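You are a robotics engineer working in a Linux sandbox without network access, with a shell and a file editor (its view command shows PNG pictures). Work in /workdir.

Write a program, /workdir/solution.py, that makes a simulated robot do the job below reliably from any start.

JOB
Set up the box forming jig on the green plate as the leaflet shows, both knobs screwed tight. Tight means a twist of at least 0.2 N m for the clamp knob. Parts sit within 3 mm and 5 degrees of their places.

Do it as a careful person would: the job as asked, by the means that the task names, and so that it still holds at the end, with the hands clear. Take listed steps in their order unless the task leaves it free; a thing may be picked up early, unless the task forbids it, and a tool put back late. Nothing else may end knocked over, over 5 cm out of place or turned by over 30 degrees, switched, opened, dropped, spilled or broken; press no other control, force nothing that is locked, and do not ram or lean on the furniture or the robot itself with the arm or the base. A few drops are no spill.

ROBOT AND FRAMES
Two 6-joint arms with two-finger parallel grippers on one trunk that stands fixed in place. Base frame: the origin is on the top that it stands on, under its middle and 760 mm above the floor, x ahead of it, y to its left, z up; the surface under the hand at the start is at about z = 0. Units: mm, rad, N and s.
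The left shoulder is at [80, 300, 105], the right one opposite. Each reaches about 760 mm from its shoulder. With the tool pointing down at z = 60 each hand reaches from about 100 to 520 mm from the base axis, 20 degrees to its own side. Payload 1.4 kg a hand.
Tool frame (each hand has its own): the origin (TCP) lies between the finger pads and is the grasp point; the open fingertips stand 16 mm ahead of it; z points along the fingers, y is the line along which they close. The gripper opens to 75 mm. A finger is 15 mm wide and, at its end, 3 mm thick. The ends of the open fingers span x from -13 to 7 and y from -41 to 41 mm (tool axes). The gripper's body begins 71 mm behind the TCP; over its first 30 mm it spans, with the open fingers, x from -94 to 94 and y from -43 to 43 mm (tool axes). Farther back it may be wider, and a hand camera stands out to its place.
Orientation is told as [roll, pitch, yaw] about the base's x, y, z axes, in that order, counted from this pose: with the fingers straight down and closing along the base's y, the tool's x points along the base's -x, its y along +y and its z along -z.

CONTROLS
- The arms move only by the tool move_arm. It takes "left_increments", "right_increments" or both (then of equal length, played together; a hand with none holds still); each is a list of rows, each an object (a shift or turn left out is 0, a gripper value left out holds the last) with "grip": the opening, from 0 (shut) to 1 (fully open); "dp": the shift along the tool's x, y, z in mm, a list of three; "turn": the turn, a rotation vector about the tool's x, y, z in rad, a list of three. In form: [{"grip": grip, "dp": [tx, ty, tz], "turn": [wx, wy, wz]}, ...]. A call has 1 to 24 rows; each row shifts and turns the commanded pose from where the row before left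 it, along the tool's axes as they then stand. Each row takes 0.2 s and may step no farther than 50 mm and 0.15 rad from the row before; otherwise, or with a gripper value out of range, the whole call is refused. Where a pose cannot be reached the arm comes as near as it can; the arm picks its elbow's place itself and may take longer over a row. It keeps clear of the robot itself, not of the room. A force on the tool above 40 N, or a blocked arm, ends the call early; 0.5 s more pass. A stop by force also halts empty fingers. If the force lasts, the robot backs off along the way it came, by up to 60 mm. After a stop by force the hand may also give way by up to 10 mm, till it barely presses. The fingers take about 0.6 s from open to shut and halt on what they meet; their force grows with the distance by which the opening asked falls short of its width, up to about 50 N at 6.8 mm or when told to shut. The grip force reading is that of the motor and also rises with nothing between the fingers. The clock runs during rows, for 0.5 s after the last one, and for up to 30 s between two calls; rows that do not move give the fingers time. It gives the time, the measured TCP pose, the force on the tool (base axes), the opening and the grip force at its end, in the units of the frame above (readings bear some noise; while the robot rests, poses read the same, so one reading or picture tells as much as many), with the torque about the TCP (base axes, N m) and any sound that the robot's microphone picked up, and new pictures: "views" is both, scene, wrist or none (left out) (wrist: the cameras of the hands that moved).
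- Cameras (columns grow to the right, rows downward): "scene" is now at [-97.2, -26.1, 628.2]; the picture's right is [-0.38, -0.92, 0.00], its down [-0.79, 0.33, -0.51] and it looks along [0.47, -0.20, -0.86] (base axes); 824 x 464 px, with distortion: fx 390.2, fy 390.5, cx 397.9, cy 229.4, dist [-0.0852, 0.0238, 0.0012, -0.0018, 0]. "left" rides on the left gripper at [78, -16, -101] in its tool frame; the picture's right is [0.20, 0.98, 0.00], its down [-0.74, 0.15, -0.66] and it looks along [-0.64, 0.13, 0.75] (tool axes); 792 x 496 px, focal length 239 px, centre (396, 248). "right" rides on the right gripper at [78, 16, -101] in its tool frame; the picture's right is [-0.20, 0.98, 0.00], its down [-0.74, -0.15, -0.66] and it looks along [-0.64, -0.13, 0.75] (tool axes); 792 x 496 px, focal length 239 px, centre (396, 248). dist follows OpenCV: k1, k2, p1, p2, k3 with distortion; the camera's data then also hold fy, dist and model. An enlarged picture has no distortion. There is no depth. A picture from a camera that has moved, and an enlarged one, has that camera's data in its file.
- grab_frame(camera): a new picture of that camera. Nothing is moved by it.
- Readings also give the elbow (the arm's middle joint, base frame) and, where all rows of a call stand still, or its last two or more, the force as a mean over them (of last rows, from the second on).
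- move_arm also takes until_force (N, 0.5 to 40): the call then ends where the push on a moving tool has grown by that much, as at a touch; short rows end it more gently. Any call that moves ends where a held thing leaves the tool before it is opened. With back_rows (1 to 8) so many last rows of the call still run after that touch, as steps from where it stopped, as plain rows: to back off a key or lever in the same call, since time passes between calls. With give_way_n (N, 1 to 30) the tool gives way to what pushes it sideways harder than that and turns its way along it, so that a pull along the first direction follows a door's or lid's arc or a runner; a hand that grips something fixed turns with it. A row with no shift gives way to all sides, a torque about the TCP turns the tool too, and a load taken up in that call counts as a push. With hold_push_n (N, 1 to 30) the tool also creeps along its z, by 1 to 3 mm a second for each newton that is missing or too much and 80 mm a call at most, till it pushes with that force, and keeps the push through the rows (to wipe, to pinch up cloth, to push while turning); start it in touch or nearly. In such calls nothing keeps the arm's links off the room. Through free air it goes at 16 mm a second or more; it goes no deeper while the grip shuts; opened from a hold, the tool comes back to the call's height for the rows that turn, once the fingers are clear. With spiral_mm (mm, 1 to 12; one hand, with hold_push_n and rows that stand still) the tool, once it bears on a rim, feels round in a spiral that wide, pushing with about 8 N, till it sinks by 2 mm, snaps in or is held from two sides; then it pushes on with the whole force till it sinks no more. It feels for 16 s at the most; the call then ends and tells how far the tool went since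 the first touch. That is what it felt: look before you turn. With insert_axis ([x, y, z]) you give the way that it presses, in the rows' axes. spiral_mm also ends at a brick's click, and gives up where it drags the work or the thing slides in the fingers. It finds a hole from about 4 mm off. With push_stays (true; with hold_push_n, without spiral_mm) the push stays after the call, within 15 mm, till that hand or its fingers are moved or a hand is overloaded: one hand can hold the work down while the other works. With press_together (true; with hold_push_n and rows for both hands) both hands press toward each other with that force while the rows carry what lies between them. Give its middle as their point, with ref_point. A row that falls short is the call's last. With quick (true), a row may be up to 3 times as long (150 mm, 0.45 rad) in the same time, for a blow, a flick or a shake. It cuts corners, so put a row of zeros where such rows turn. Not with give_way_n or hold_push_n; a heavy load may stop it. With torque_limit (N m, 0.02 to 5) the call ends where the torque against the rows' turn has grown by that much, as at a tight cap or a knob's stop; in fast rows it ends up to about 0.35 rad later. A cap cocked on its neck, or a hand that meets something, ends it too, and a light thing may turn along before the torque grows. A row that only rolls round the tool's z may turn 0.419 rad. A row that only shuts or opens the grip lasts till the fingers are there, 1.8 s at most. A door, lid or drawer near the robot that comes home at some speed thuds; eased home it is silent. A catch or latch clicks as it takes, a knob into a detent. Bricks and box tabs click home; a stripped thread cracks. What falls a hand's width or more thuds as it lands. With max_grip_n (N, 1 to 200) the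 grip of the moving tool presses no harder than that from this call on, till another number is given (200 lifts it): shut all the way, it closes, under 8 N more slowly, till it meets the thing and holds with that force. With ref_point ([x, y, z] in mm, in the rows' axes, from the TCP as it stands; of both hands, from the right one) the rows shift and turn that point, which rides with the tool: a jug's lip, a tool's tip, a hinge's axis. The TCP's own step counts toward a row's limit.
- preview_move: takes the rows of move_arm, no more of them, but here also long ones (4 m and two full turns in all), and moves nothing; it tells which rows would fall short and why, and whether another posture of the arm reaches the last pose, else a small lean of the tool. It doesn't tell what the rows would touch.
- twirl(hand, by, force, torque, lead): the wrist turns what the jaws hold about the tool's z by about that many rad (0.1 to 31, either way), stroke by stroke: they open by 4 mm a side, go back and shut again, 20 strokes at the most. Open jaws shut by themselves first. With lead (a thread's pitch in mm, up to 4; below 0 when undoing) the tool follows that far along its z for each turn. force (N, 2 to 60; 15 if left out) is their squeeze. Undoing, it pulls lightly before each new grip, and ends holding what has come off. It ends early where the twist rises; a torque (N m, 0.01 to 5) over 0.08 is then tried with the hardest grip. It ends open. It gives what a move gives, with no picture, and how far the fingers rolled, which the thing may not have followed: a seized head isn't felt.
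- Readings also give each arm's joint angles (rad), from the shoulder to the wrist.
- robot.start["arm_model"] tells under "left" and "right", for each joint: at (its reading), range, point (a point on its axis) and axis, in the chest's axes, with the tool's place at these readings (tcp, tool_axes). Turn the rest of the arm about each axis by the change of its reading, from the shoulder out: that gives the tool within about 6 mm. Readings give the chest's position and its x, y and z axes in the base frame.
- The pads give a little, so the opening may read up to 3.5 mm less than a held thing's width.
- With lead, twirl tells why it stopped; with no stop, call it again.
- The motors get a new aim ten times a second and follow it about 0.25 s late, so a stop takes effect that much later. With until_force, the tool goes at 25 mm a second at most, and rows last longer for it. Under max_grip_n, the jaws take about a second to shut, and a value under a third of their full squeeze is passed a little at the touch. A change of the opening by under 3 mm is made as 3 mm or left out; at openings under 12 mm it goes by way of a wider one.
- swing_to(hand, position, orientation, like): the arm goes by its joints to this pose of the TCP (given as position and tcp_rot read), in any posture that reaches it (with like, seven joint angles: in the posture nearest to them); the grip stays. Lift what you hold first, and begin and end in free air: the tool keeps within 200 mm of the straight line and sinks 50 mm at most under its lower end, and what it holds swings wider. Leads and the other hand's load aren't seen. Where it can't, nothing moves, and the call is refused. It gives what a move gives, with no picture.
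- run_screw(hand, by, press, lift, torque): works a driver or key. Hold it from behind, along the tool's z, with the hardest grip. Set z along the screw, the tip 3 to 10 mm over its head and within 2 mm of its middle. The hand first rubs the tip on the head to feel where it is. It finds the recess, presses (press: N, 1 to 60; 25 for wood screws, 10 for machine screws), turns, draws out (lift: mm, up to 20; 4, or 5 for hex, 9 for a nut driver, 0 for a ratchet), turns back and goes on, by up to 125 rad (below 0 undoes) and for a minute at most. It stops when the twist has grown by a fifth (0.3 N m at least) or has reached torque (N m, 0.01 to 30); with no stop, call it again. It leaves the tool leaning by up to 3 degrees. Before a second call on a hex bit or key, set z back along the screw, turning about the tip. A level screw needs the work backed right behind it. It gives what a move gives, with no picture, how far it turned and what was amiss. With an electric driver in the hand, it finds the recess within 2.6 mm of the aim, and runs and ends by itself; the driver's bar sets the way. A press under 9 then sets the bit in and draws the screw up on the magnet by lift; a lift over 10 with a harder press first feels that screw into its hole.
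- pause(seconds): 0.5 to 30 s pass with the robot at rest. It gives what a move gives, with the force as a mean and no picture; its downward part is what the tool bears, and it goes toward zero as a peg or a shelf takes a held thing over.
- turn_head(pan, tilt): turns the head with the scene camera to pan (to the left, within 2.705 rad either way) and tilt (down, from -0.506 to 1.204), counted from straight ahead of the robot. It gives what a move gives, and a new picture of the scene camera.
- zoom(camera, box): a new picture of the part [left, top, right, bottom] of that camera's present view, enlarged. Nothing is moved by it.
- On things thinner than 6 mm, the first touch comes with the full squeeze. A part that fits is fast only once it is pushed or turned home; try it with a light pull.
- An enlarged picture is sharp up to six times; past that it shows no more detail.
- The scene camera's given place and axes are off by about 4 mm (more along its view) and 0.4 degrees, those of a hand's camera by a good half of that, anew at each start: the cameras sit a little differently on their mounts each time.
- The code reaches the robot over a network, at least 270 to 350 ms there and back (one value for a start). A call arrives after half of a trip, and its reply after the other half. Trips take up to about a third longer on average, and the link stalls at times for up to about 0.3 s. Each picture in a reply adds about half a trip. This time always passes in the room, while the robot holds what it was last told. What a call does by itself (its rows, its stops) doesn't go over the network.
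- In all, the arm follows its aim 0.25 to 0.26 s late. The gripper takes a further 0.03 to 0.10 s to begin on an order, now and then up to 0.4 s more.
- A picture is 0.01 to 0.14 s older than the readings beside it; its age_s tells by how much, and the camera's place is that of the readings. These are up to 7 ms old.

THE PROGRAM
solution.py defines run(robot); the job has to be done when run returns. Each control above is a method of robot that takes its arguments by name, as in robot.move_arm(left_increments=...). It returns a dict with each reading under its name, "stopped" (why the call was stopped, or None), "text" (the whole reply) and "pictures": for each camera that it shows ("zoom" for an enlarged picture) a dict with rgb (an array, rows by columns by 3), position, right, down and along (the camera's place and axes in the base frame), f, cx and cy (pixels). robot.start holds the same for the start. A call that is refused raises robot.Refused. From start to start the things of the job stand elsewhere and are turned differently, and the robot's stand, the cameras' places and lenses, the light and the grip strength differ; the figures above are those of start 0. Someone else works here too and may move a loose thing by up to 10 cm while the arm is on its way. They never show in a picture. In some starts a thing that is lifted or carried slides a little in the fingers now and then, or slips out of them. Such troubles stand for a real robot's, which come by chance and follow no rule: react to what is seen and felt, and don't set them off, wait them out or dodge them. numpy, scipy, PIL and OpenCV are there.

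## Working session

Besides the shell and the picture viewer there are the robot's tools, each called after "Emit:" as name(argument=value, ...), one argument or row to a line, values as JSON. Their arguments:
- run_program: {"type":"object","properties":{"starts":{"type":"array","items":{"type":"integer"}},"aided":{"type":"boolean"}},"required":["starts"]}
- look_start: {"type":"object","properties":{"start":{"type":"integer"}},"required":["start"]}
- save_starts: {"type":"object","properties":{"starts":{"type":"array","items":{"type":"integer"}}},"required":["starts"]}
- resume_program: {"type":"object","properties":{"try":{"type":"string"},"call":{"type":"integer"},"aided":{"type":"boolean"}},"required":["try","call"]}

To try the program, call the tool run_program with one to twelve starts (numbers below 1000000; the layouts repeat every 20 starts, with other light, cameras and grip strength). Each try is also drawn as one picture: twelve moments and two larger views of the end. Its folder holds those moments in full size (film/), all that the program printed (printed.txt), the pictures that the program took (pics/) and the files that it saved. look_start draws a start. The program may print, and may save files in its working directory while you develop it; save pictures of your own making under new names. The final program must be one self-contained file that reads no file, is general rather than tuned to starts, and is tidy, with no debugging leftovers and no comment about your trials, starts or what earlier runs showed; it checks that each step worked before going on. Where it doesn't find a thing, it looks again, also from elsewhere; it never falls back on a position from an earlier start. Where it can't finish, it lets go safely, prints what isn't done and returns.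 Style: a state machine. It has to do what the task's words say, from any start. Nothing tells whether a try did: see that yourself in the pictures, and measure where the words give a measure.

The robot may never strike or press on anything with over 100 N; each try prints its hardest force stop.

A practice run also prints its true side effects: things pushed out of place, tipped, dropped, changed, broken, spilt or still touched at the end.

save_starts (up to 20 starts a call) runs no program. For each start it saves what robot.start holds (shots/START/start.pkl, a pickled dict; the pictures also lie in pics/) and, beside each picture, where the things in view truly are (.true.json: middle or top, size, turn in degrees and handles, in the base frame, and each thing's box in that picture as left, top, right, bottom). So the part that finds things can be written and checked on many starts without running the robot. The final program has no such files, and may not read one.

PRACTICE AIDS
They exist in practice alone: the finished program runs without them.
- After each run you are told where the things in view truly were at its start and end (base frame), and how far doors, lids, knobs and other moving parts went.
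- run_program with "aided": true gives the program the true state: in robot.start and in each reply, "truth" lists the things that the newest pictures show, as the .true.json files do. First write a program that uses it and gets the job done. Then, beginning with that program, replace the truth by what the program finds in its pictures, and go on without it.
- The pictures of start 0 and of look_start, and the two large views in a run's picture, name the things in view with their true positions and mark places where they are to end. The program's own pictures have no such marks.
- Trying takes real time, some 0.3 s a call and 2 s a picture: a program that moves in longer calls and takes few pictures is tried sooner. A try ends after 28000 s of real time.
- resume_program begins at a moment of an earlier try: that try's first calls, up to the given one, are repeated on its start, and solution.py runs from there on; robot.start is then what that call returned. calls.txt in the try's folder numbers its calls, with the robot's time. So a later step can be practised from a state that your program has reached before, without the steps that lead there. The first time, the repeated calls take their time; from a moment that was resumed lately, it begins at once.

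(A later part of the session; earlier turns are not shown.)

```bash
cd /workdir && cat src/c_fit.py
```

```text
# ---------------------------------------------------------------- pictures and model fitting

class Picture:
    """A picture without distortion. Pixel coordinates count from the middle of the first pixel."""

    def __init__(self, data):
        self.rgb = np.ascontiguousarray(data['rgb'])
        self.f, self.centre = data['f'], np.array([data['cx'], data['cy']]) - 0.5
        self.size = np.array(self.rgb.shape[1::-1])
        if data.get('dist') is not None:
            lens = np.array([[self.f, 0, self.centre[0]], [0, data.get('fy', self.f), self.centre[1]], [0, 0, 1]])
            plain = lens.copy()
            plain[1, 1] = self.f
            self.rgb = cv2.undistort(self.rgb, lens, np.asarray(data['dist'], float), None, plain)
        self.told = pose(upright(np.transpose([data['right'], data['down'], data['along']])), data['position'])
        self.smooth = cv2.GaussianBlur(self.rgb.astype(np.float32), (0, 0), 0.7)
        self.distances, self.hues = {}, None

    def project(self, local):
        return self.centre + self.f * local[..., :2] / np.maximum(local[..., 2:], 1.0)

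    def rays(self, pixels):
        plane = (np.asarray(pixels, float) - self.centre) / self.f
        return np.concatenate([plane, np.ones(plane.shape[:-1] + (1,))], -1)

    def contains(self, pixels, margin=0):
        return np.all((pixels >= margin) & (pixels <= self.size - 1 - margin), -1)

    def sample(self, pixels, image=None):
        image = self.smooth if image is None else image
        rows = pixels.reshape(len(pixels), -1, 2).astype(np.float32)
        values = cv2.remap(image, rows, None, cv2.INTER_LINEAR, borderMode=cv2.BORDER_REPLICATE)
        return values.reshape(pixels.shape[:-1] + image.shape[2:])

    def colours(self):
        """For each of COLOURS, how well each pixel of the picture at half its size matches it."""
        if self.hues is None:
            hue, saturation, value = cv2.split(cv2.cvtColor(self.smooth[::2, ::2] + 20, cv2.COLOR_RGB2HSV))
            values = (np.where(hue > 340, hue - 360, hue), saturation, np.log(value - 17))

            def match(ranges):
                return np.prod([np.clip(1 + np.minimum(value - low, high - value) / soft, 0, 1)
                                for value, (low, high), soft in zip(values, ranges, (7, 0.12, 0.3))], 0)

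            self.hues = np.array([np.max([match(ranges) for ranges in colour], 0) for colour in COLOURS.values()])
        return self.hues

    def edge_distances(self, shrink):
        """Quarter pixels to the nearest edge of each of eight directions, in the picture shrunk by this factor."""
        if shrink not in self.distances:
            image = self.smooth
            if shrink > 1:
                image = cv2.GaussianBlur(image, (0, 0), 0.6 * shrink)[::shrink, ::shrink]
            level = cv2.GaussianBlur(image.mean(2), (0, 0), 3) + 25
            xx = xy = yy = 0
            for channel in cv2.split(image):
                gx, gy = (cv2.Sobel(channel, cv2.CV_32F, 1 - i, i) / level for i in (0, 1))
                xx, xy, yy = xx + gx * gx, xy + gx * gy, yy + gy * gy
            angle, power = 0.5 * np.arctan2(2 * xy, xx - yy), np.sqrt(xx + yy) * 1000
            steps = [np.clip(power * trig(angle), -3e4, 3e4).astype(np.int16) for trig in (np.cos, np.sin)]
            rows, columns = np.nonzero(cv2.Canny(*steps, 260, 480, L2gradient=True))
            maps = self.distances[shrink] = np.ones((8,) + angle.shape, np.uint8)
            for i, blank in enumerate(maps):
                blank[rows, columns] = np.abs(wrap(angle[rows, columns] - i * math.pi / 8, math.pi)) > 0.33
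                maps[i] = np.minimum(4 * cv2.distanceTransform(blank, cv2.DIST_L2, 3), 255).round()
        return self.distances[shrink]


def mosaic(overview, closeups):
    """One large picture from a camera's whole view and enlarged parts of it."""
    whole = Picture(overview)
    scale = closeups[0]['f'] / whole.f
    size = tuple(int(pixels * scale) for pixels in whole.size)
    centre, canvas = whole.centre * scale, np.zeros(size[::-1] + (3,), np.uint8)
    for part in [whole] + [Picture(closeup) for closeup in closeups]:
        ratio = closeups[0]['f'] / part.f
        mapping = np.column_stack([np.eye(2) * ratio, centre - part.centre * ratio])
        cv2.warpAffine(part.rgb, mapping, size, canvas, cv2.INTER_LINEAR, cv2.BORDER_TRANSPARENT)
    return Picture({**closeups[0], 'rgb': canvas, 'cx': centre[0] + 0.5, 'cy': centre[1] + 0.5})


class Body:
    """A shape at a pose. A camera is a body without a shape."""

    def __init__(self, shape, frame):
        self.shape, self.pose = shape, frame


def hidden(eye, points, bodies):
    """Which of the points lie behind one of the bodies, seen from the eye."""
    result = np.zeros(len(points), bool)
    ends = points + unit(eye - points) * 1.2
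    for body in bodies:
        back = inverse(body.pose)
        start = carry(back, eye)
        ways = carry(back, ends) - start
        for planes, middle, radius, _ in body.shape.solids:
            share = np.clip(ways @ (middle - start) / (ways * ways).sum(1), 0, 1)
            near = np.flatnonzero(np.linalg.norm(start + ways * share[:, None] - middle, axis=1) < radius)
            if len(near):
                rate = ways[near] @ planes[:, :3].T
                rate[np.abs(rate) < 1e-9] = 1e-9
                cut = -(planes[:, :3] @ start + planes[:, 3]) / rate
                enter = np.where(rate < 0, cut, 0).max(1)
                leave = np.where(rate > 0, cut, 1).min(1)
                result[near] |= enter < leave
    return result


class Sight:
    """The lines of one body that one picture should show, and the edges found near them."""

    def __init__(self, picture, camera, body, blockers):
        self.picture, self.camera, self.body = picture, camera, body
        eye = camera.pose[:3, 3]
        lines = body.shape.lines_from(carry(inverse(body.pose), eye))
        world = carry(body.pose, lines[:, :3])
        local = carry(inverse(camera.pose), world)
        lines = lines[(local[:, 2] > 25) & picture.contains(picture.project(local), 4)]
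        self.lines = lines[~hidden(eye, carry(body.pose, lines[:, :3]), blockers)]
        self.weight = self.lines[:, 7]
        self.found = self.strength = self.pixels = self.normal = self.scale = self.sure = None

    def locate(self):
        """Pixels of the lines, and their rates of change with the twists of the body and of the camera."""
        world = carry(self.body.pose, self.lines[:, :3])
        axes = self.camera.pose[:3, :3]
        local = (world - self.camera.pose[:3, 3]) @ axes
        depth = np.maximum(local[:, 2], 1.0)
        rate = (axes.T[None, :2] - local[:, :2, None] / depth[:, None, None] * axes[:, 2]) \
            * (self.picture.f / depth)[:, None, None]
        rates = {}
        for mover, sign in ((self.body, 1), (self.camera, -1)):
            lever = (world - mover.pose[:3, 3])[:, None]
            rates[mover] = sign * np.concatenate([rate, np.cross(lever, rate)], 2)
        return self.picture.project(local), rates

    def aim(self):
        self.pixels, rates = self.locate()
        rate = rates[self.body][:, :, :3]
        along = unit(np.einsum('nij,nj->ni', rate, self.lines[:, 3:6] @ self.body.pose[:3, :3].T))
        self.normal = np.stack([-along[:, 1], along[:, 0]], 1)
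        self.scale = np.linalg.norm(np.einsum('ni,nij->nj', self.normal, rate), axis=1)
        return along, rate

    def measure(self, reach):
        """Finds the four strongest edges, or bright stripes, within reach pixels across each line."""
        along, rate = self.aim()
        stripe = self.lines[:, 6] > 0
        across = np.cross(self.lines[:, 3:6], UP) @ self.body.pose[:3, :3].T
        width = np.abs(np.einsum('ni,nij,nj->n', self.normal, rate, across)) * self.lines[:, 6]
        step = np.where(stripe, np.maximum(width / 2.5, 0.7), np.maximum(1.0, reach / 16))
        count = int(min(reach, 16)) + 4
        offsets = np.arange(-count, count + 1)[None] * step[:, None]
        grid = self.pixels[:, None, None] + offsets[:, :, None, None] * self.normal[:, None, None] \
            + np.array([-1.5, 0, 1.5])[None, None, :, None] * along[:, None, None]
        patch = self.picture.sample(grid)
        profile = patch.mean(2)
        level = profile.mean(2)
        level = (level[:, :-6] + level[:, 6:]) / 2 + 25
        change = np.linalg.norm(profile[:, 4:-2] - profile[:, 2:-4], axis=2) / level
        sideways = np.linalg.norm(patch[:, 3:-3, 2] - patch[:, 3:-3, 0], axis=2) / level * 0.67
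        white = profile.min(2)
        glare = stripe & (np.median(white, axis=1) > 150)
        self.weight = self.lines[:, 7] * ~glare
        ridge = (white[:, 2:-4] + white[:, 3:-3] + white[:, 4:-2]) / 3
        response = np.where(stripe[:, None], (ridge - (white[:, :-6] + white[:, 6:]) / 2) / level, change)
        clean = np.where(stripe[:, None], (ridge - np.maximum(white[:, :-6], white[:, 6:])) / level - 0.04,
                         change - 0.8 * sideways)
        before, middle, after = response[:, :-2], response[:, 1:-1], response[:, 2:]
        power = np.where((middle >= before) & (middle > after), np.maximum(clean[:, 1:-1] - 0.025, 0), 0)
        fine = 0.5 * (before - after) / np.minimum(before - 2 * middle + after, -1e-6)
        place = offsets[:, 4:-4] + np.clip(fine, -0.5, 0.5) * step[:, None]
        best = np.argsort(-power, axis=1)[:, :4]
        power = np.take_along_axis(power, best, 1)
        self.found = np.take_along_axis(place, best, 1)
        self.strength = power / (power + 0.08)

    def match(self, pixels, tolerance):
        """For each line: how far its edge lies across it, how sure that edge is, and the noise, in pixels."""
        noise = np.hypot(0.5, 0.22 * self.scale)
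        gap = self.found - ((pixels - self.pixels) * self.normal).sum(1)[:, None]
        votes = self.strength * np.exp(-0.5 * gap ** 2 / (tolerance ** 2 + noise ** 2)[:, None])
        total = votes.sum(1) + 1e-9
        return (votes * gap).sum(1) / total, total / (total + 0.15), noise


class Fit:
    """Moves bodies and cameras until the models lie on the edges in the pictures.

    doubts gives the covariance of each pose that may move. Blockers only hide things, riders do so from the camera.
    """

    def __init__(self, views, bodies, doubts, blockers=(), riders=()):
        self.views, self.bodies, self.blockers, self.riders = views, list(bodies), list(blockers), riders
        self.free, self.origin = list(doubts), [body.pose for body in doubts]
        self.prior = np.linalg.inv(block_diag(*doubts.values()))
        self.information, self.sights, self.score = self.prior, [], 0.0

    def sight_all(self):
        self.sights = []
        for picture, camera in self.views:
            riding = [Body(rider.shape, camera.pose @ rider.pose) for rider in self.riders]
            for body in self.bodies:
                sight = Sight(picture, camera, body, self.bodies + self.blockers + riding)
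                if len(sight.lines):
                    self.sights.append(sight)

    def jacobian(self, sight):
        pixels, rates = sight.locate()
        blank = np.zeros((len(pixels), 2, 6))
        return pixels, np.concatenate([rates.get(body, blank) for body in self.free], 2)

    def place(self, twists):
        for body, origin, twist in zip(self.free, self.origin, twists.reshape(-1, 6)):
            body.pose = nudged(origin, twist)

    def twists(self):
        return np.concatenate([difference(body.pose, origin) for body, origin in zip(self.free, self.origin)])

    def search(self, keep):
        """Rough search through the whole doubt; gives the best few twists that differ clearly."""
        random = np.random.default_rng(0)
        root = np.linalg.cholesky(np.linalg.inv(self.prior))
        share = max(1, sum(len(sight.lines) for sight in self.sights) // 260)
        terms = []
        for sight in self.sights:
            sight.aim()
            pixels, rates = self.jacobian(sight)
            heading = np.arctan2(sight.normal[:, 1], sight.normal[:, 0])
            bins = np.round(heading / (math.pi / 8)).astype(int) % 8
            terms.append((sight.picture, pixels[::share], rates[::share] @ root, bins[::share], sight.weight[::share]))
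        rates = np.concatenate([term[2] for term in terms])
        metric = np.einsum('nij,nik->jk', rates, rates) / len(rates)
        sizes, modes = np.linalg.eigh(metric)
        sizes = np.sqrt(np.maximum(sizes, 1e-9))
        shrink = int(np.clip(sizes[-1] // 14, 1, 4))

        def merit(samples, blur):
            total = np.zeros(len(samples))
            for picture, pixels, rate, bins, weight in terms:
                maps = picture.edge_distances(shrink)
                moved = (pixels[None] + (samples @ modes.T @ rate.reshape(-1, len(sizes)).T)
                         .reshape(len(samples), -1, 2)) / shrink + 0.5
                column = np.clip(moved[..., 0].astype(int), 0, maps.shape[2] - 1)
                row = np.clip(moved[..., 1].astype(int), 0, maps.shape[1] - 1)
                total += (1 / (1 + (maps[bins[None], row, column] * (shrink / 4 / blur)) ** 2)) @ weight
            return total / sum(term[4].sum() for term in terms) - 0.004 * (samples ** 2).sum(1)

        def leaders(samples, merits, count, apart):
            chosen = []
            for i in np.argsort(-merits)[:400]:
                if all(length((samples[i] - samples[j]) * sizes) > apart for j in chosen):
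                    chosen.append(i)
                    if len(chosen) == count:
                        break
            return samples[chosen]

        blur = max(2.0, sizes[-1] / 5)
        samples = random.standard_normal((3000, len(sizes))) * np.where(sizes > blur, 1.3, 0.5)
        best = leaders(samples, merit(samples, blur), 12, 2 * blur)
        for _ in range(5):
            jitter = np.minimum(0.6, 0.8 * blur / sizes)
            samples = best[:, None] + random.standard_normal((len(best), 90, len(sizes))) * jitter
            samples[:, 0] = best
            blur = max(1.5 * shrink, blur * 0.7)
            merits = merit(samples.reshape(-1, len(sizes)), blur).reshape(len(best), -1)
            best = samples[np.arange(len(best)), merits.argmax(1)]
        return leaders(best, merits.max(1), keep, 3 * blur) @ modes.T @ root.T, 2.0 * shrink

    def refine(self, tolerance):
        for stage in (tolerance, tolerance / 2, tolerance / 5):
            self.sight_all()
            for sight in self.sights:
                sight.measure(3 * stage + 4)
            for narrowing in (1.0, 0.8, 0.6, 0.4):
                self.information, pull = self.prior.copy(), -self.prior @ self.twists()
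                self.score = 0.0
                for sight in self.sights:
                    pixels, rates = self.jacobian(sight)
                    gap, sure, noise = sight.match(pixels, stage * narrowing)
                    rows = np.einsum('ni,nij->nj', sight.normal, rates)
                    weight = sight.weight * sure / (noise ** 2 + 0.3 * (stage * narrowing) ** 2) / 4
                    self.information += rows.T @ (rows * weight[:, None])
                    pull += rows.T @ (weight * gap)
                    self.score += (sight.weight * (sure - 0.25)).sum()
                self.place(self.twists() + np.linalg.solve(self.information, pull))
        twists = self.twists()
        self.score -= twists @ self.prior @ twists

    def solve(self, tries=3, tolerance=3.0):
        """With tries, searches first and refines that many candidates; without, refines from where things are."""
        self.sight_all()
        starts = [self.twists()]
        if tries and self.sights:
            starts, tolerance = self.search(tries)
        results = []
        for start in starts:
            self.place(start)
            self.refine(tolerance)
            results.append((self.score, self.twists(), self.information, self.sights))
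        self.score, twists, self.information, self.sights = max(results, key=lambda result: result[0])
        self.place(twists)
        for sight in self.sights:
            sight.sure = sight.match(sight.locate()[0], 0.5)[1]
        return self

    def support(self, *bodies):
        """The share of the visible lines of these bodies, or of all, that lie on an edge, and the count of those lines."""
        found = total = 0.0
        for sight in self.sights:
            if sight.body in bodies or not bodies:
                found += (sight.weight * sight.sure).sum()
                total += sight.weight.sum()
        return found / max(total, 1e-9), total

    def covariance(self, body):
        i = 6 * self.free.index(body)
        return np.linalg.inv(self.information)[i:i + 6, i:i + 6]
```

```bash
cd /workdir && cat src/d_arm.py src/e_motion.py
```

```text
# ---------------------------------------------------------------- arms

def spins(axis, angles):
    """Poses turned about the x, y or z axis (0, 1 or 2) by each of the angles."""
    result = np.tile(np.eye(4), np.shape(angles) + (1, 1))
    i, j = (axis + 1) % 3, (axis + 2) % 3
    result[..., i, i] = result[..., j, j] = np.cos(angles)
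    result[..., j, i], result[..., i, j] = np.sin(angles), -np.sin(angles)
    return result


class Chain:
    """Kinematics of one arm, for many poses at once. The arm's plane is written as radius + i height."""

    def __init__(self, start, hand):
        model, used = start['arm_model'][hand], [0, 1, 3, 4, 5, 6]
        chest = pose(np.array(start['chest axes']).T, start['chest position'])
        points = carry(chest, np.array(model['point'])[used])
        axes = unit(np.array(model['axis'])[used] @ chest[:3, :3].T)
        signs = np.where([1, 0, 0, 0, 1, 1], -np.sign(axes[0, 2]), 1)
        axes *= signs[:, None]
        tool = chest @ pose(upright(np.array(model['tool_axes']).T), model['tcp'])
        centre = points[5] + axes[5] * ((points[4] - points[5]) @ axes[5])
        wrist = pose(upright(np.column_stack([axes[4], np.cross(axes[5], axes[4]), axes[5]])), centre)
        self.foot, self.hand = points[0] * [1, 1, 0], inverse(wrist) @ tool
        radial = unit((centre - self.foot) * [1, 1, 0])
        self.shoulder, elbow, end, centre = (complex((p - self.foot) @ radial, p[2]) for p in (*points[1:4], centre))
        self.upper, self.fore = abs(elbow - self.shoulder), abs(end - elbow)
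        self.stub = (centre - end) * np.exp(1j * math.atan2(-axes[4, 2], axes[4] @ radial))
        limits = (np.array(model['range'])[used].T - np.array(model['at'])[used]) * signs + self.angles(tool)
        self.low, self.high = np.sort(limits, 0)

    def angles(self, frames):
        """Joint angles, counted from the stretched arm; not a number where a pose is too far away."""
        wrist = frames @ inverse(self.hand)
        x, y, z = np.moveaxis(wrist[..., :3, 3] - self.foot, -1, 0)
        bearing = np.arctan2(y, x)
        turn = spins(2, -bearing) @ wrist
        pitch = np.arctan2(turn[..., 0, 2], turn[..., 2, 2])
        reach = np.hypot(x, y) + 1j * z - self.stub * np.exp(-1j * pitch) - self.shoulder
        cosine = (self.upper ** 2 + abs(reach) ** 2 - self.fore ** 2) / (2 * self.upper * abs(reach))
        upper = np.angle(reach) + np.arccos(np.clip(cosine, -1, 1))
        fore = np.angle(reach - self.upper * np.exp(1j * upper))
        result = np.stack([-bearing, -upper, upper - fore, pitch + fore, -np.arcsin(np.clip(turn[..., 1, 2], -1, 1)),
                           np.arctan2(turn[..., 1, 0], turn[..., 1, 1])], -1)
        return np.where(np.abs(cosine)[..., None] < 1, result, np.nan)

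    def frames(self, angles):
        upper, fore, pitch = np.moveaxis(np.cumsum(angles[..., 1:4], -1), -1, 0)
        centre = self.shoulder + self.upper * np.exp(-1j * upper) + self.fore * np.exp(-1j * fore) \
            + self.stub * np.exp(-1j * pitch)
        wrist = spins(1, pitch) @ spins(0, angles[..., 4]) @ spins(2, angles[..., 5])
        wrist[..., 0, 3], wrist[..., 2, 3] = centre.real, centre.imag
        return pose(None, self.foot) @ spins(2, -angles[..., 0]) @ wrist @ self.hand

    def slack(self, angles):
        """How far the joints are from their nearest limit, or the elbow from being straight."""
        room = np.minimum(angles - self.low, self.high - angles).min(-1)
        return np.nan_to_num(np.minimum(room, angles[..., 2] - 0.3), nan=-1.0)


class Calibration:
    """Where a hand truly is: a Kalman filter on the errors of the arm's foot, its joints and its camera's mount."""
    NOISE = spread(0.6, 0.4, 0.12, 0.15)

    def __init__(self, chain, mount):
        self.chain, self.mount = chain, mount
        self.errors = np.zeros(18)
        self.doubt = np.diag(np.array([15, 15, 8, DEG, 1.3 * DEG, DEG] + [1.5 * DEG] * 3 + [2.5 * DEG] * 3
                                      + [1.5, 1.5, 2.0] + [0.3 * DEG] * 3) ** 2)

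    def foot(self, errors):
        foot = pose(None, self.chain.foot)
        return nudged(foot, errors[:6]) @ inverse(foot)

    def hand(self, angles, errors=None):
        errors = self.errors if errors is None else errors
        return self.foot(errors) @ self.chain.frames(angles + errors[6:12])

    def camera(self, angles, errors=None):
        errors = self.errors if errors is None else errors
        return self.hand(angles, errors) @ nudged(self.mount, errors[12:])

    def lens(self):
        return nudged(self.mount, self.errors[12:])

    def angles(self, frames):
        """The motor angles that truly bring the hand to these poses."""
        return self.chain.angles(inverse(self.foot(self.errors)) @ frames) - self.errors[6:12]

    def rates(self, model, angles):
        here = model(angles)
        return np.column_stack([difference(model(angles, self.errors + step), here) / 1e-4
                                for step in np.eye(18) * 1e-4])

    def camera_doubt(self, angles):
        rates = self.rates(self.camera, angles)
        return rates @ self.doubt @ rates.T + 4 * self.NOISE

    def learn(self, model, angles, seen, noise):
        """Takes in that the hand or the camera (model) was seen at this pose."""
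        before = self.errors
        for _ in range(3):
            rates = self.rates(model, angles)
            gain = self.doubt @ rates.T @ np.linalg.inv(rates @ self.doubt @ rates.T + noise + self.NOISE)
            self.errors = before + gain @ (difference(seen, model(angles)) + rates @ (self.errors - before))
        self.doubt = self.doubt - gain @ rates @ self.doubt
        self.doubt = (self.doubt + self.doubt.T) / 2


def read_pose(reply, hand):
    return pose(Rotation.from_euler('xyz', reply[hand + '_tcp_rot']).as_matrix() @ DOWN, reply[hand + '_position'])
# ---------------------------------------------------------------- motion

class Setback(Exception):
    """A step did not go as planned."""


class Terrain:
    """A height map of the bench in steps of 1 mm, for keeping the hand and its load clear."""
    CORNER, SIZE = np.array([-150, -850]), (950, 1700)

    def __init__(self, bodies, low=None, floor=BOARD_TOP):
        """Boards may lie anywhere but close to the part low, which shows by its foot how high the ground is."""
        self.heights, self.widened = np.full(self.SIZE, floor, np.float32), {}
        if low is not None:
            corners = carry(low.pose, low.shape.corners)
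            (x0, y0), (x1, y1) = self.cells(corners.min(0) - 35), self.cells(corners.max(0) + 35)
            self.heights[x0:x1, y0:y1] = np.clip(corners[:, 2].min(), 0, floor)
        for body in bodies:
            for planes, middle, radius, _ in body.shape.solids:
                normals = planes[:, :3] @ body.pose[:3, :3].T
                self.draw(normals, planes[:, 3] - normals @ body.pose[:3, 3], carry(body.pose, middle), radius)

    def cells(self, points):
        return np.clip(np.round(points[..., :2] - self.CORNER).astype(int), 0, np.array(self.SIZE) - 1)

    def draw(self, normals, offsets, middle, radius):
        (x0, y0), (x1, y1) = self.cells(middle - radius), self.cells(middle + radius + 1)
        x, y = np.arange(x0, x1)[:, None] + self.CORNER[0], np.arange(y0, y1)[None] + self.CORNER[1]
        top, bottom = np.inf, -np.inf
        for (a, b, c), d in zip(normals, offsets):
            level = -(a * x + b * y + d) / (c if abs(c) > 1e-4 else 1e-4)
            top, bottom = (top, np.maximum(bottom, level)) if c < -1e-4 else (np.minimum(top, level), bottom)
        patch = self.heights[x0:x1, y0:y1]
        patch[:] = np.where(top > bottom, np.maximum(patch, top), patch)

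    def gap(self, frames, points, margin):
        """For each pose: how high the points lie above whatever stands within the margin of them."""
        if margin not in self.widened:
            disc = cv2.getStructuringElement(cv2.MORPH_ELLIPSE, (2 * margin + 1,) * 2)
            self.widened[margin] = cv2.dilate(self.heights, disc)
        world = points @ np.swapaxes(frames[..., :3, :3], -1, -2) + frames[..., None, :3, 3]
        cells = self.cells(world)
        return (world[..., 2] - self.widened[margin][cells[..., 0], cells[..., 1]]).min(-1)


class Arm:
    """Moves one hand. Poses are true ones. Each move adds to the motors' aim what the last reading still lacks."""
    SLACK, OPEN = 0.04, 75.0

    def __init__(self, robot, name):
        self.robot, self.name, self.chain = robot, name, Chain(robot.start, name)
        self.note(robot.start)
        read = read_pose(robot.start, name)
        self.model = Calibration(self.chain, inverse(read) @ Picture(robot.start['pictures'][name]).told)
        self.model.learn(self.model.hand, self.angles, read, spread(8, 8, 4, 4))
        self.outward = math.copysign(1, self.chain.foot[1])
        self.parked, self.load = False, None

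    def note(self, reply):
        self.angles = self.chain.angles(read_pose(reply, self.name))
        self.width, self.torque = reply[self.name + '_grip_width'], reply[self.name + '_wrist_torque'][2]
        return reply

    @property
    def pose(self):
        return self.model.hand(self.angles)

    def body(self):
        """The arm as it stands, roughly."""
        shape, chain = Shape(), self.chain
        elbow = chain.shoulder + chain.upper * np.exp(-1j * self.angles[1])
        end = elbow + chain.fore * np.exp(-1j * self.angles[1:3].sum())
        joints = [carry(flat(*chain.foot, -self.angles[0]), [p.real, 0, p.imag]) for p in (chain.shoulder, elbow, end)]
        for a, b in zip(joints, joints[1:]):
            shape.solid(np.concatenate([joint + circle(40, z, 8) for joint in (a, b) for z in (-25, 25)]))
        shape.solid(carry(self.pose, hand_points(self.width)))
        return Body(shape, np.eye(4))

    def picture(self):
        return Picture(self.robot.grab_frame(camera=self.name)['pictures'][self.name])

    def slack(self, frames):
        return self.chain.slack(self.model.angles(frames))

    def play(self, rows, **options):
        """Runs the rows and tells whether the torque limit ended them; any other stop is a setback."""
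        self.parked = False
        for i in range(0, len(rows), 24):
            stopped = self.note(self.robot.move_arm(**{self.name + '_increments': rows[i:i + 24]}, **options))['stopped']
            if stopped and 'torque_limit' in options and 'torque' in stopped:
                return True
            if self.load and (self.width < self.load.width - 7 or 'left the tool' in (stopped or '')):
                self.load = None
                raise Setback('the part has left the %s hand' % self.name)
            if stopped:
                raise Setback(stopped)
        return False

    def rows(self, legs, step):
        """Rows along legs of closely spaced motor angles; each leg begins and ends gently."""
        if any(np.isnan(leg).any() or self.chain.slack(leg[-1]) < -0.01 for leg in legs):
            raise Setback('the way is out of reach')
        rows, here = [], self.chain.frames(self.angles)
        for leg in legs:
            frames = self.chain.frames(leg)
            twists = np.array([difference(b, a) for a, b in zip(frames, frames[1:])])
            effort = np.maximum(np.linalg.norm(twists[:, :3], axis=1) / step, np.linalg.norm(twists[:, 3:], axis=1) / 0.13)
            effort = np.concatenate([[0], np.cumsum(effort + 1e-9)])
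            paces = np.ones(math.ceil(effort[-1] + 1) if effort[-1] > 0.5 else 1)
            paces[[0, -1]] = 0.5
            marks = np.cumsum(paces) / paces.sum() * effort[-1]
            for frame in self.chain.frames(np.column_stack([np.interp(marks, effort, joint) for joint in leg.T])):
                move = inverse(here) @ frame
                rows.append({'dp': move[:3, 3].tolist(), 'turn': rotation_vector(move[:3, :3]).tolist()})
                here = frame
        return rows

    def shift(self, target, step=20.0, **options):
        """Moves in a straight line."""
        here = self.pose
        frames = np.array([between(here, target, share) for share in np.linspace(0, 1, 30)])
        return self.play(self.rows([self.model.angles(frames)], step), **options)

    def nudge(self, height):
        """Raises or lowers the aim; the soft joints turn what the hand cannot follow into a push."""
        self.shift(raised(self.pose, height), 6.0)

    def settle(self, target, tolerance=0.8):
        """Corrects for the joints' friction and sag until the readings agree with the target."""
        for _ in range(6):
            gap = difference(target, self.pose)
            if length(gap[:2]) < tolerance and abs(gap[2]) < 1.5 * tolerance and length(gap[3:]) < tolerance * DEG:
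                return
            self.shift(target)

    def upward(self, frame, height):
        """Motor angles on the way up from a pose; the hand leans outward where it cannot point down."""
        lean = np.cross(frame[:3, 3] - self.chain.foot, UP)
        leans = np.array([nudged(frame, np.append([0, 0, 0], unit(lean) * angle)) for angle in np.arange(0, 0.9, 0.03)])
        frames = np.repeat(leans[None], 12, 0)
        frames[:, :, 2, 3] = np.linspace(frame[2, 3], max(height, frame[2, 3]), 12)[:, None]
        angles = self.model.angles(frames)
        slack = self.chain.slack(angles)
        slack = np.minimum(slack, min(self.SLACK, slack[0, 0]))
        return angles[np.arange(12), slack.argmax(1)]

    def travel(self, target, terrain):
        """Goes up, across and down to the target, as low as is clear for the hand and its load."""
        here, points = self.pose, hand_points(self.width)
        if self.load:
            points = np.concatenate([points, carry(self.load.pose, self.load.shape.points())])
        for height in np.arange(max(here[2, 3], target[2, 3]), 300, 12):
            up, down = self.upward(here, height), self.upward(target, height)[::-1]
            across = np.linspace(up[-1], down[0], 80)
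            if terrain.gap(self.model.hand(across), points, 12).min() > 12:
                break
        else:
            raise Setback('there is no clear way')
        self.play(self.rows([leg for leg in (up, across, down) if not np.abs(leg[-1] - leg[0]).max() < 0.003], 40.0))

    def grip(self, opening):
        self.play([{'grip': float(np.clip(opening / self.OPEN, 0, 1))}])

    def park(self, terrain):
        """Swings out to its own side, clear of the other arm and of the scene camera's view."""
        if not self.parked:
            swung = flat(*self.chain.foot, self.outward * 88 * DEG)
            self.travel(swung @ pose(rotation([0, -25 * DEG, 0]) @ DOWN, [390, 0, 190]), terrain)
            self.parked = True
```

```bash
cd /workdir && cat src/f_find.py src/g_plan.py
```

```text
# ---------------------------------------------------------------- finding things

def resting(turn, height):
    return pose(rotation(np.array(turn) * DEG), [0, 0, height])


# The ways in which each thing can lie on level ground; the first is the right way up.
RESTS = {'plate': [np.eye(4)], 'leaflet': [np.eye(4)], 'former': [np.eye(4)],
         'block': [np.eye(4), resting([0, 90, 0], 22), resting([63.64, -63.64, 0], 12.7)],
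         'fence': [np.eye(4), resting([90, 0, 0], 15), resting([0, 90, 0], 58)],
         'knob': [np.eye(4), resting([0, 90, 0], 13), resting([180, 0, 0], 20.5)],
         'stick': [np.eye(4), resting([0, 88, 0], 7.6)]}
BENCH = np.array([[60, -680], [560, 480]])


class Finder:
    """Looks for things anywhere in a picture: by colour first, then by outline, then by an exact fit."""
    SURE, LIKELY = 0.6, {'plate': 0.4, 'leaflet': 0.4, 'block': 0.45, 'fence': 0.55, 'knob': 0.42, 'former': 0.5, 'stick': 0.5}

    def __init__(self, picture, camera):
        self.picture, self.camera = picture, camera
        self.colours, self.known = picture.colours().copy(), []
        self.random = np.random.default_rng(1)

    def explain(self, body, covers=False):
        """Leaves a body's own colours out of the search, or all that it covers above the height of a part."""
        self.known.append(body)
        spots = body.shape.spots
        for planes, _, _, points in body.shape.solids:
            own = spots[(spots[:, :3] @ planes[:, :3].T + planes[:, 3]).max(1) < 1.5, 6]
            if covers and len(own):
                points = np.maximum(points, [-np.inf, -np.inf, 22])
            local = carry(inverse(self.camera.pose) @ body.pose, points)
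            if local[:, 2].max() > 20:
                pixels = np.clip(self.picture.project(local[local[:, 2] > 10]), -2e4, 2e4)
                hull = cv2.convexHull(np.round(pixels / 2).astype(np.int32))
                for layer in range(len(COLOURS)) if covers else np.unique(own).astype(int):
                    cv2.fillConvexPoly(self.colours[layer], hull, 0)

    def cells(self, local):
        cells = (self.picture.project(local) / 2 + 0.5).astype(int)
        return np.clip(cells[..., 1], 0, self.colours.shape[1] - 1), np.clip(cells[..., 0], 0, self.colours.shape[2] - 1)

    def tint(self, shape, frames):
        """How well the spots of colour that face the camera match the picture, for each pose."""
        local = inverse(self.camera.pose) @ frames
        turn = np.swapaxes(local[:, :3, :3], 1, 2)
        points = shape.spots[:, :3] @ turn + local[:, None, :3, 3]
        facing = np.clip(-((shape.spots[:, 3:6] @ turn) * unit(points)).sum(2), 0, 0.5)
        facing *= 0.3 + np.maximum(frames[:, 2, :3] @ shape.spots[:, 3:6].T, 0)
        match = self.colours[(shape.spots[:, 6].astype(int),) + self.cells(points)]
        return (match * facing).sum(1) / (facing.sum(1) + 1e-6)

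    def halo(self, shape, frames):
        """How much of the shape's main colour lies just outside it, for each pose."""
        local = inverse(self.camera.pose) @ frames
        points = shape.outermost @ np.swapaxes(local[:, :3, :3], 1, 2) + local[:, None, :3, 3]
        ways = circle(1, 0, 14)
        outermost = (self.picture.project(points) @ ways[:, :2].T).argmax(1)
        around = np.take_along_axis(points, outermost[..., None], 1) + 6 * ways
        return self.colours[(shape.colour(),) + self.cells(around)].mean(1)

    def looks(self, shape, frames):
        batches = np.array_split(frames, len(frames) // 300 + 1)
        return np.concatenate([self.tint(shape, batch) * (1 - 0.7 * self.halo(shape, batch)) for batch in batches])

    def outline(self, shape, frames, blur):
        """How well the lines that face the camera lie on edges, for each pose."""
        if not len(shape.lines):
            return np.ones(len(frames))
        lines = shape.lines[::len(shape.lines) // 110 + 1]
        local = inverse(self.camera.pose) @ frames
        turn = np.swapaxes(local[:, :3, :3], 1, 2)
        points = lines[:, :3] @ turn + local[:, None, :3, 3]
        facing = np.minimum(*(((lines[:, i:i + 3] @ turn) * points).sum(2) for i in (8, 11))) < 0
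        way = self.picture.project(points + lines[:, 3:6] @ turn) - self.picture.project(points)
        bins = np.round(np.arctan2(way[..., 0], -way[..., 1]) / (math.pi / 8)).astype(int) % 8
        apart = self.picture.edge_distances(2)[(bins,) + self.cells(points)] / 2 * points[..., 2] / self.picture.f
        weight = facing * lines[:, 7]
        return (weight / (1 + (apart / blur) ** 2)).sum(1) / (weight.sum(1) + 1e-6)

    def guesses(self, shape, rest, ground, lean, count=20000):
        """Random poses that put a spot of the shape on a pixel of its colour."""
        colour = shape.colour()
        spots = carry(rest, shape.spots[shape.spots[:, 6] == colour, :3]) + UP * ground
        rows, columns = np.nonzero(self.colours[colour] > 0.5)
        rays = self.picture.rays(np.column_stack([columns, rows]) * 2) @ self.camera.pose[:3, :3].T
        eye = self.camera.pose[:3, 3]
        places = eye[:2] + rays[:, :2] * (spots[:, 2].mean() - eye[2]) / np.minimum(rays[:, 2:], -1e-3)
        rays = rays[np.all((places > BENCH[0]) & (places < BENCH[1]), 1)]
        if not len(rays):
            return np.zeros((0, 4, 4))
        rays, spots = (table[self.random.integers(len(table), size=count)] for table in (rays, spots))
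        yaws, leans = self.random.uniform(-math.pi, math.pi, count), self.random.normal(0, lean, (2, count))
        frames = spins(0, leans[0]) @ spins(1, leans[1]) @ spins(2, yaws)
        frames[:, :3, 3] = eye + rays * (spots[:, 2:] - eye[2]) / rays[:, 2:] \
            - np.einsum('nij,nj->ni', frames[:, :3, :3], spots - UP * ground)
        return frames @ rest

    def candidates(self, shape, rest, loose, lean, keep):
        """The best few poses near this way of lying. A loose thing may lie on a board or hang over its edge."""
        frames = self.guesses(shape, rest, 6 * loose, lean * loose)
        frames = frames[np.argsort(-self.looks(shape, frames))[:5000]]
        size, middle = np.ptp(shape.corners, axis=0).max() / 2, np.append(shape.corners.mean(0), 1)

        def merit(poses, blur):
            leaning = 1 - poses[:, 2, :3] @ rest[2, :3]
            outlines = [self.outline(shape, batch, blur) for batch in np.array_split(poses, len(poses) // 300 + 1)]
            return self.looks(shape, poses) * np.concatenate(outlines) * (1 - 0.8 * leaning)

        def leaders(poses, merits, count):
            chosen = []
            while len(chosen) < count and merits.max(initial=0) > 0.05:
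                chosen.append(merits.argmax())
                near = np.linalg.norm((poses - poses[chosen[-1]]) @ middle, axis=1) < 0.4 * size
                alike = (poses[:, :3, :3] * poses[chosen[-1], :3, :3]).sum((1, 2)) > 2.5
                merits = np.where(near & alike, 0, merits)
            return poses[chosen]

        step = 2 + size / 10
        best = leaders(frames, merit(frames, step), 50)
        if not len(best):
            return best
        for _ in range(9):
            turn = min(step / size, 0.3)
            jitter = self.random.standard_normal((len(best), 30, 5)) * [step, step, turn * loose, turn * loose, turn]
            jitter *= np.linspace(0, 1.2, 30)[:, None]
            moves = spins(0, jitter[..., 2]) @ spins(1, jitter[..., 3]) @ spins(2, jitter[..., 4])
            centres = (best @ middle)[:, None, :3]
            moves[..., :3, 3] = centres + jitter[..., :3] * [1, 1, 0] - (moves[..., :3, :3] @ centres[..., None])[..., 0]
            frames, step = moves @ best[:, None], max(0.75 * step, 1.0)
            merits = merit(frames.reshape(-1, 4, 4), step + 1).reshape(len(best), -1)
            best = frames[np.arange(len(best)), merits.argmax(1)]
        return leaders(best, merits.max(1), keep)

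    def afloat(self, shape, frame, ground):
        """The pose moved along the line of sight until the shape no longer lies in what is under it."""
        way = unit(self.camera.pose[:3, 3] - frame[:3, 3])
        frames = np.array([pose(None, way * distance) @ frame for distance in range(0, 70, 3)])
        return frames[np.argmax(ground.gap(frames, shape.points(), 0) > -6)]

    def quality(self, body, support):
        return support * math.sqrt(self.looks(body.shape, body.pose[None])[0])

    def find(self, kind, count, shape=None, ground=None, ghosts=()):
        """The poses of up to count things of this kind, the surest first. Loose things come with their ground."""
        shape, loose, fits, chosen = shape or SHAPES[kind], ground is not None, [], []
        attempts = [(rest, lean * DEG) for leans in ((0, 11), (16,)) for rest in RESTS[kind] for lean in leans]
        for number, (rest, lean) in enumerate(attempts, 1):
            for frame in self.candidates(shape, rest, loose, lean, 3 * (count - len(chosen)) + 2):
                body = Body(shape, self.afloat(shape, frame, ground) if loose else frame)
                doubt = spread(3, 4, 5, 8) if loose else spread(10, 0.1, 0.02, 2)
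                fit = Fit([(self.picture, self.camera)], [body], {body: doubt}, self.known)
                support, seen = fit.solve(2 if loose else 5).support(body)
                if all(length(body.pose[:3, 3] - ghost) > 15 for ghost in ghosts):
                    fits.append((body, support * seen / (seen + 6)))
            while fits and len(chosen) < count:
                qualities = [self.quality(*fit) for fit in fits]
                if max(qualities) < (self.SURE if number < len(attempts) else self.LIKELY[kind]):
                    break
                chosen.append(fits.pop(int(np.argmax(qualities)))[0])
                chosen[-1].quality = max(qualities)
                self.explain(chosen[-1])
            if len(chosen) == count:
                break
        self.qualities = [body.quality for body in chosen]
        self.rejected = sorted(self.quality(*fit) for fit in fits)[-1:]
        return [body.pose for body in chosen]


# ---------------------------------------------------------------- choosing grasps

X, Y = np.eye(3)[:2]
# Middle between the jaws, line along which they close, width, how far that middle lies ahead of the TCP, cost.
PINCHES = {'block': [((0, 13, 15), X, 44, 10, 0), ((13, 0, 15), Y, 44, 10, 0), ((-10, 13, 15), Y, 18, 10, 1),
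                     ((13, -10, 15), X, 18, 10, 1), ((-8, 13, 15), UP, 30, 10, 1), ((13, -8, 15), UP, 30, 10, 1),
                     ((13, 13, 15), UP, 30, 10, 1)],
           'fence': [((0, 0, 12), Y, 30, 9, 0), ((25, 0, 12), Y, 30, 9, 2), ((0, 0, 12), UP, 24, 9, 0),
                     ((25, 0, 12), UP, 24, 9, 2)],
           'knob': [((0, 0, 14), Y, 26, 6.5, 0)],
           'former': [((0, 0, 35), Y, 20, 6, 0)],
           'stick': [((0, 0, 87), Y, 20.5, 9, 0), ((0, 0, 58), Y, 15.5, 9, 1)]}
# In how many turns about its upright axis a part looks and works the same.
SYMMETRY = {'block': 1, 'fence': 2, 'knob': 8, 'former': 2, 'stick': 24}
PLAY, LIFT = 11.0, 40.0


def lift_for(shape, frame, tools):
    """How far the hand has to rise from a grasp to be clear of the part."""
    return np.maximum(LIFT, carry(frame, shape.corners)[:, 2].max() + 24 - tools[..., 2, 3])


class Grasps:
    """All the ways to take one kind of part: poses of the tool in the part's frame, with widths and costs."""

    def __init__(self, kind):
        self.shape, rows = SHAPES[kind], []
        self.turns = spins(2, np.arange(SYMMETRY[kind]) * 2 * math.pi / SYMMETRY[kind])
        for point, axis, width, depth, cost in PINCHES[kind]:
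            first, hand = X if axis is UP else UP, hand_points(width + 6)
            for pitch, side, shallower in itertools.product(np.arange(24) * 15 * DEG, (-1, 1), (0, 4)):
                along = rotation(axis * pitch) @ first
                frame = pose(np.column_stack([np.cross(side * axis, along), side * axis, along]),
                             point - along * (depth + shallower))
                points = carry(frame, hand)
                if all((points @ planes[:, :3].T + planes[:, 3]).max(1).min() > 2 for planes, *_ in self.shape.solids):
                    rows.append((frame, width, cost / 2 + shallower / 4))
        self.frames, self.widths, self.base = (np.array(column) for column in zip(*rows))

    def costs(self, arm, frame, terrain, twist=0.0):
        """For each turn of the part at this pose and each grasp, the cost to this arm; infinite where it cannot be made.

        With a twist, the hand has to point down and be able to turn that far clockwise.
        """
        tools = (frame @ self.turns)[:, None] @ self.frames
        steep = np.arccos(np.clip(-tools[..., 2, 2], -1, 1))
        costs, fair = np.full(steep.shape, np.inf), steep < (5 if twist else 58) * DEG
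        lifted, twisted = tools[fair], tools[fair] @ flat(0, 0, 0, twist)
        lifted[:, 2, 3] += lift_for(self.shape, frame, lifted)
        slack = np.zeros(steep.shape)
        slack[fair] = np.min([arm.slack(each) for each in (tools[fair], lifted, twisted)], 0)
        for width in np.unique(self.widths):
            chosen, points = (slack > 0.06) & (self.widths == width), hand_points(width + PLAY)
            fingers, body = points[points[:, 2] > -40], points[points[:, 2] <= -40]
            tight = np.minimum(terrain.gap(tools[chosen], fingers, 2), terrain.gap(tools[chosen], body, 6) - 4)
            roomy = np.minimum(terrain.gap(tools[chosen], fingers, 6), terrain.gap(tools[chosen], body, 15) / 6)
            costs[chosen] = 3 * np.clip(1 - slack[chosen] / 0.25, 0, 1) + 0.7 * np.clip(3.5 - roomy, 0, 3.5) \
                + np.where(tight > 1.0, 0, np.inf)
        return costs + self.base + (steep / (30 * DEG)) ** 2


GRASPS = {kind: Grasps(kind) for kind in PINCHES}


class Transfer:
    """One carrying of a part: by which arm, in which grasp, to which pose, and to which slot of the jig if to any."""

    def __init__(self, cost, part, arm, grasp, width, target, slot):
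        self.cost, self.part, self.arm, self.grasp, self.width = cost, part, arm, grasp, width
        self.target, self.slot, self.source = target, slot, part.pose
        self.tries, self.aside = 0, np.zeros(3)

    def hover(self, frame):
        tool = frame @ self.grasp
        return raised(tool, lift_for(self.part.shape, frame, tool))


def first_transfer(part, places, arms, source, terrain):
    """The first carrying on the cheapest way to a slot. Places are pairs of a pose and its slot, or None for a stage."""
    grasps, regrip = GRASPS[part.kind], 8.0
    putting = np.array([[grasps.costs(arm, frame, terrain, slot.twist if slot else 0) for arm in arms]
                        for frame, slot in places])
    taking = np.array([grasps.costs(arm, part.pose, source) for arm in arms])
    for arm, costs in zip(arms, taking):
        alike = ((part.pose @ grasps.turns)[:, None] @ grasps.frames * arm.pose)[..., :3, :3].sum((2, 3))
        costs += 0.6 if arm.parked else 0.15 * np.arccos(np.clip((alike - 1) / 2, -1, 1))
    table = putting.min(2)
    rest = np.array([0.0 if slot else np.inf for _, slot in places])
    for _ in range(3):
        rest = np.minimum(rest, regrip + (table + (table + rest[:, None, None]).min(0)).min((1, 2)))
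    totals = taking.min(1) + table + rest[:, None, None]
    place, hand, i = np.unravel_index(totals.argmin(), totals.shape)
    taken, put = grasps.turns[taking[hand, :, i].argmin()], grasps.turns[putting[place, hand, :, i].argmin()]
    return Transfer(totals[place, hand, i], part, arms[hand], taken @ grasps.frames[i], grasps.widths[i],
                    places[place][0] @ put @ inverse(taken), places[place][1])


def widest_stroke(arms, centre, terrain):
    """The arm, the first yaw and the span of the best clockwise stroke of a hand that points down at this point."""
    yaws, options = np.arange(72) * 5 * DEG, []
    tools = pose(None, centre) @ spins(2, yaws) @ pose(DOWN)
    for arm in arms:
        slack = np.minimum(arm.slack(tools), arm.slack(pose(None, UP * 25) @ tools))
        slack[terrain.gap(tools, hand_points(42), 2) < 0.5] = -1
        for steps in (32, 24, 16):
            least = np.min([np.roll(slack, i) for i in range(steps + 1)], 0)
            if least.max() > 0.05:
                options.append((steps + 5 * min(least.max(), 0.4) - 2 * arm.parked, arm, yaws[least.argmax()], steps * 5 * DEG))
    if not options:
        raise Setback('no hand can turn the knob')
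    return max(options, key=lambda option: option[0])[1:]
```

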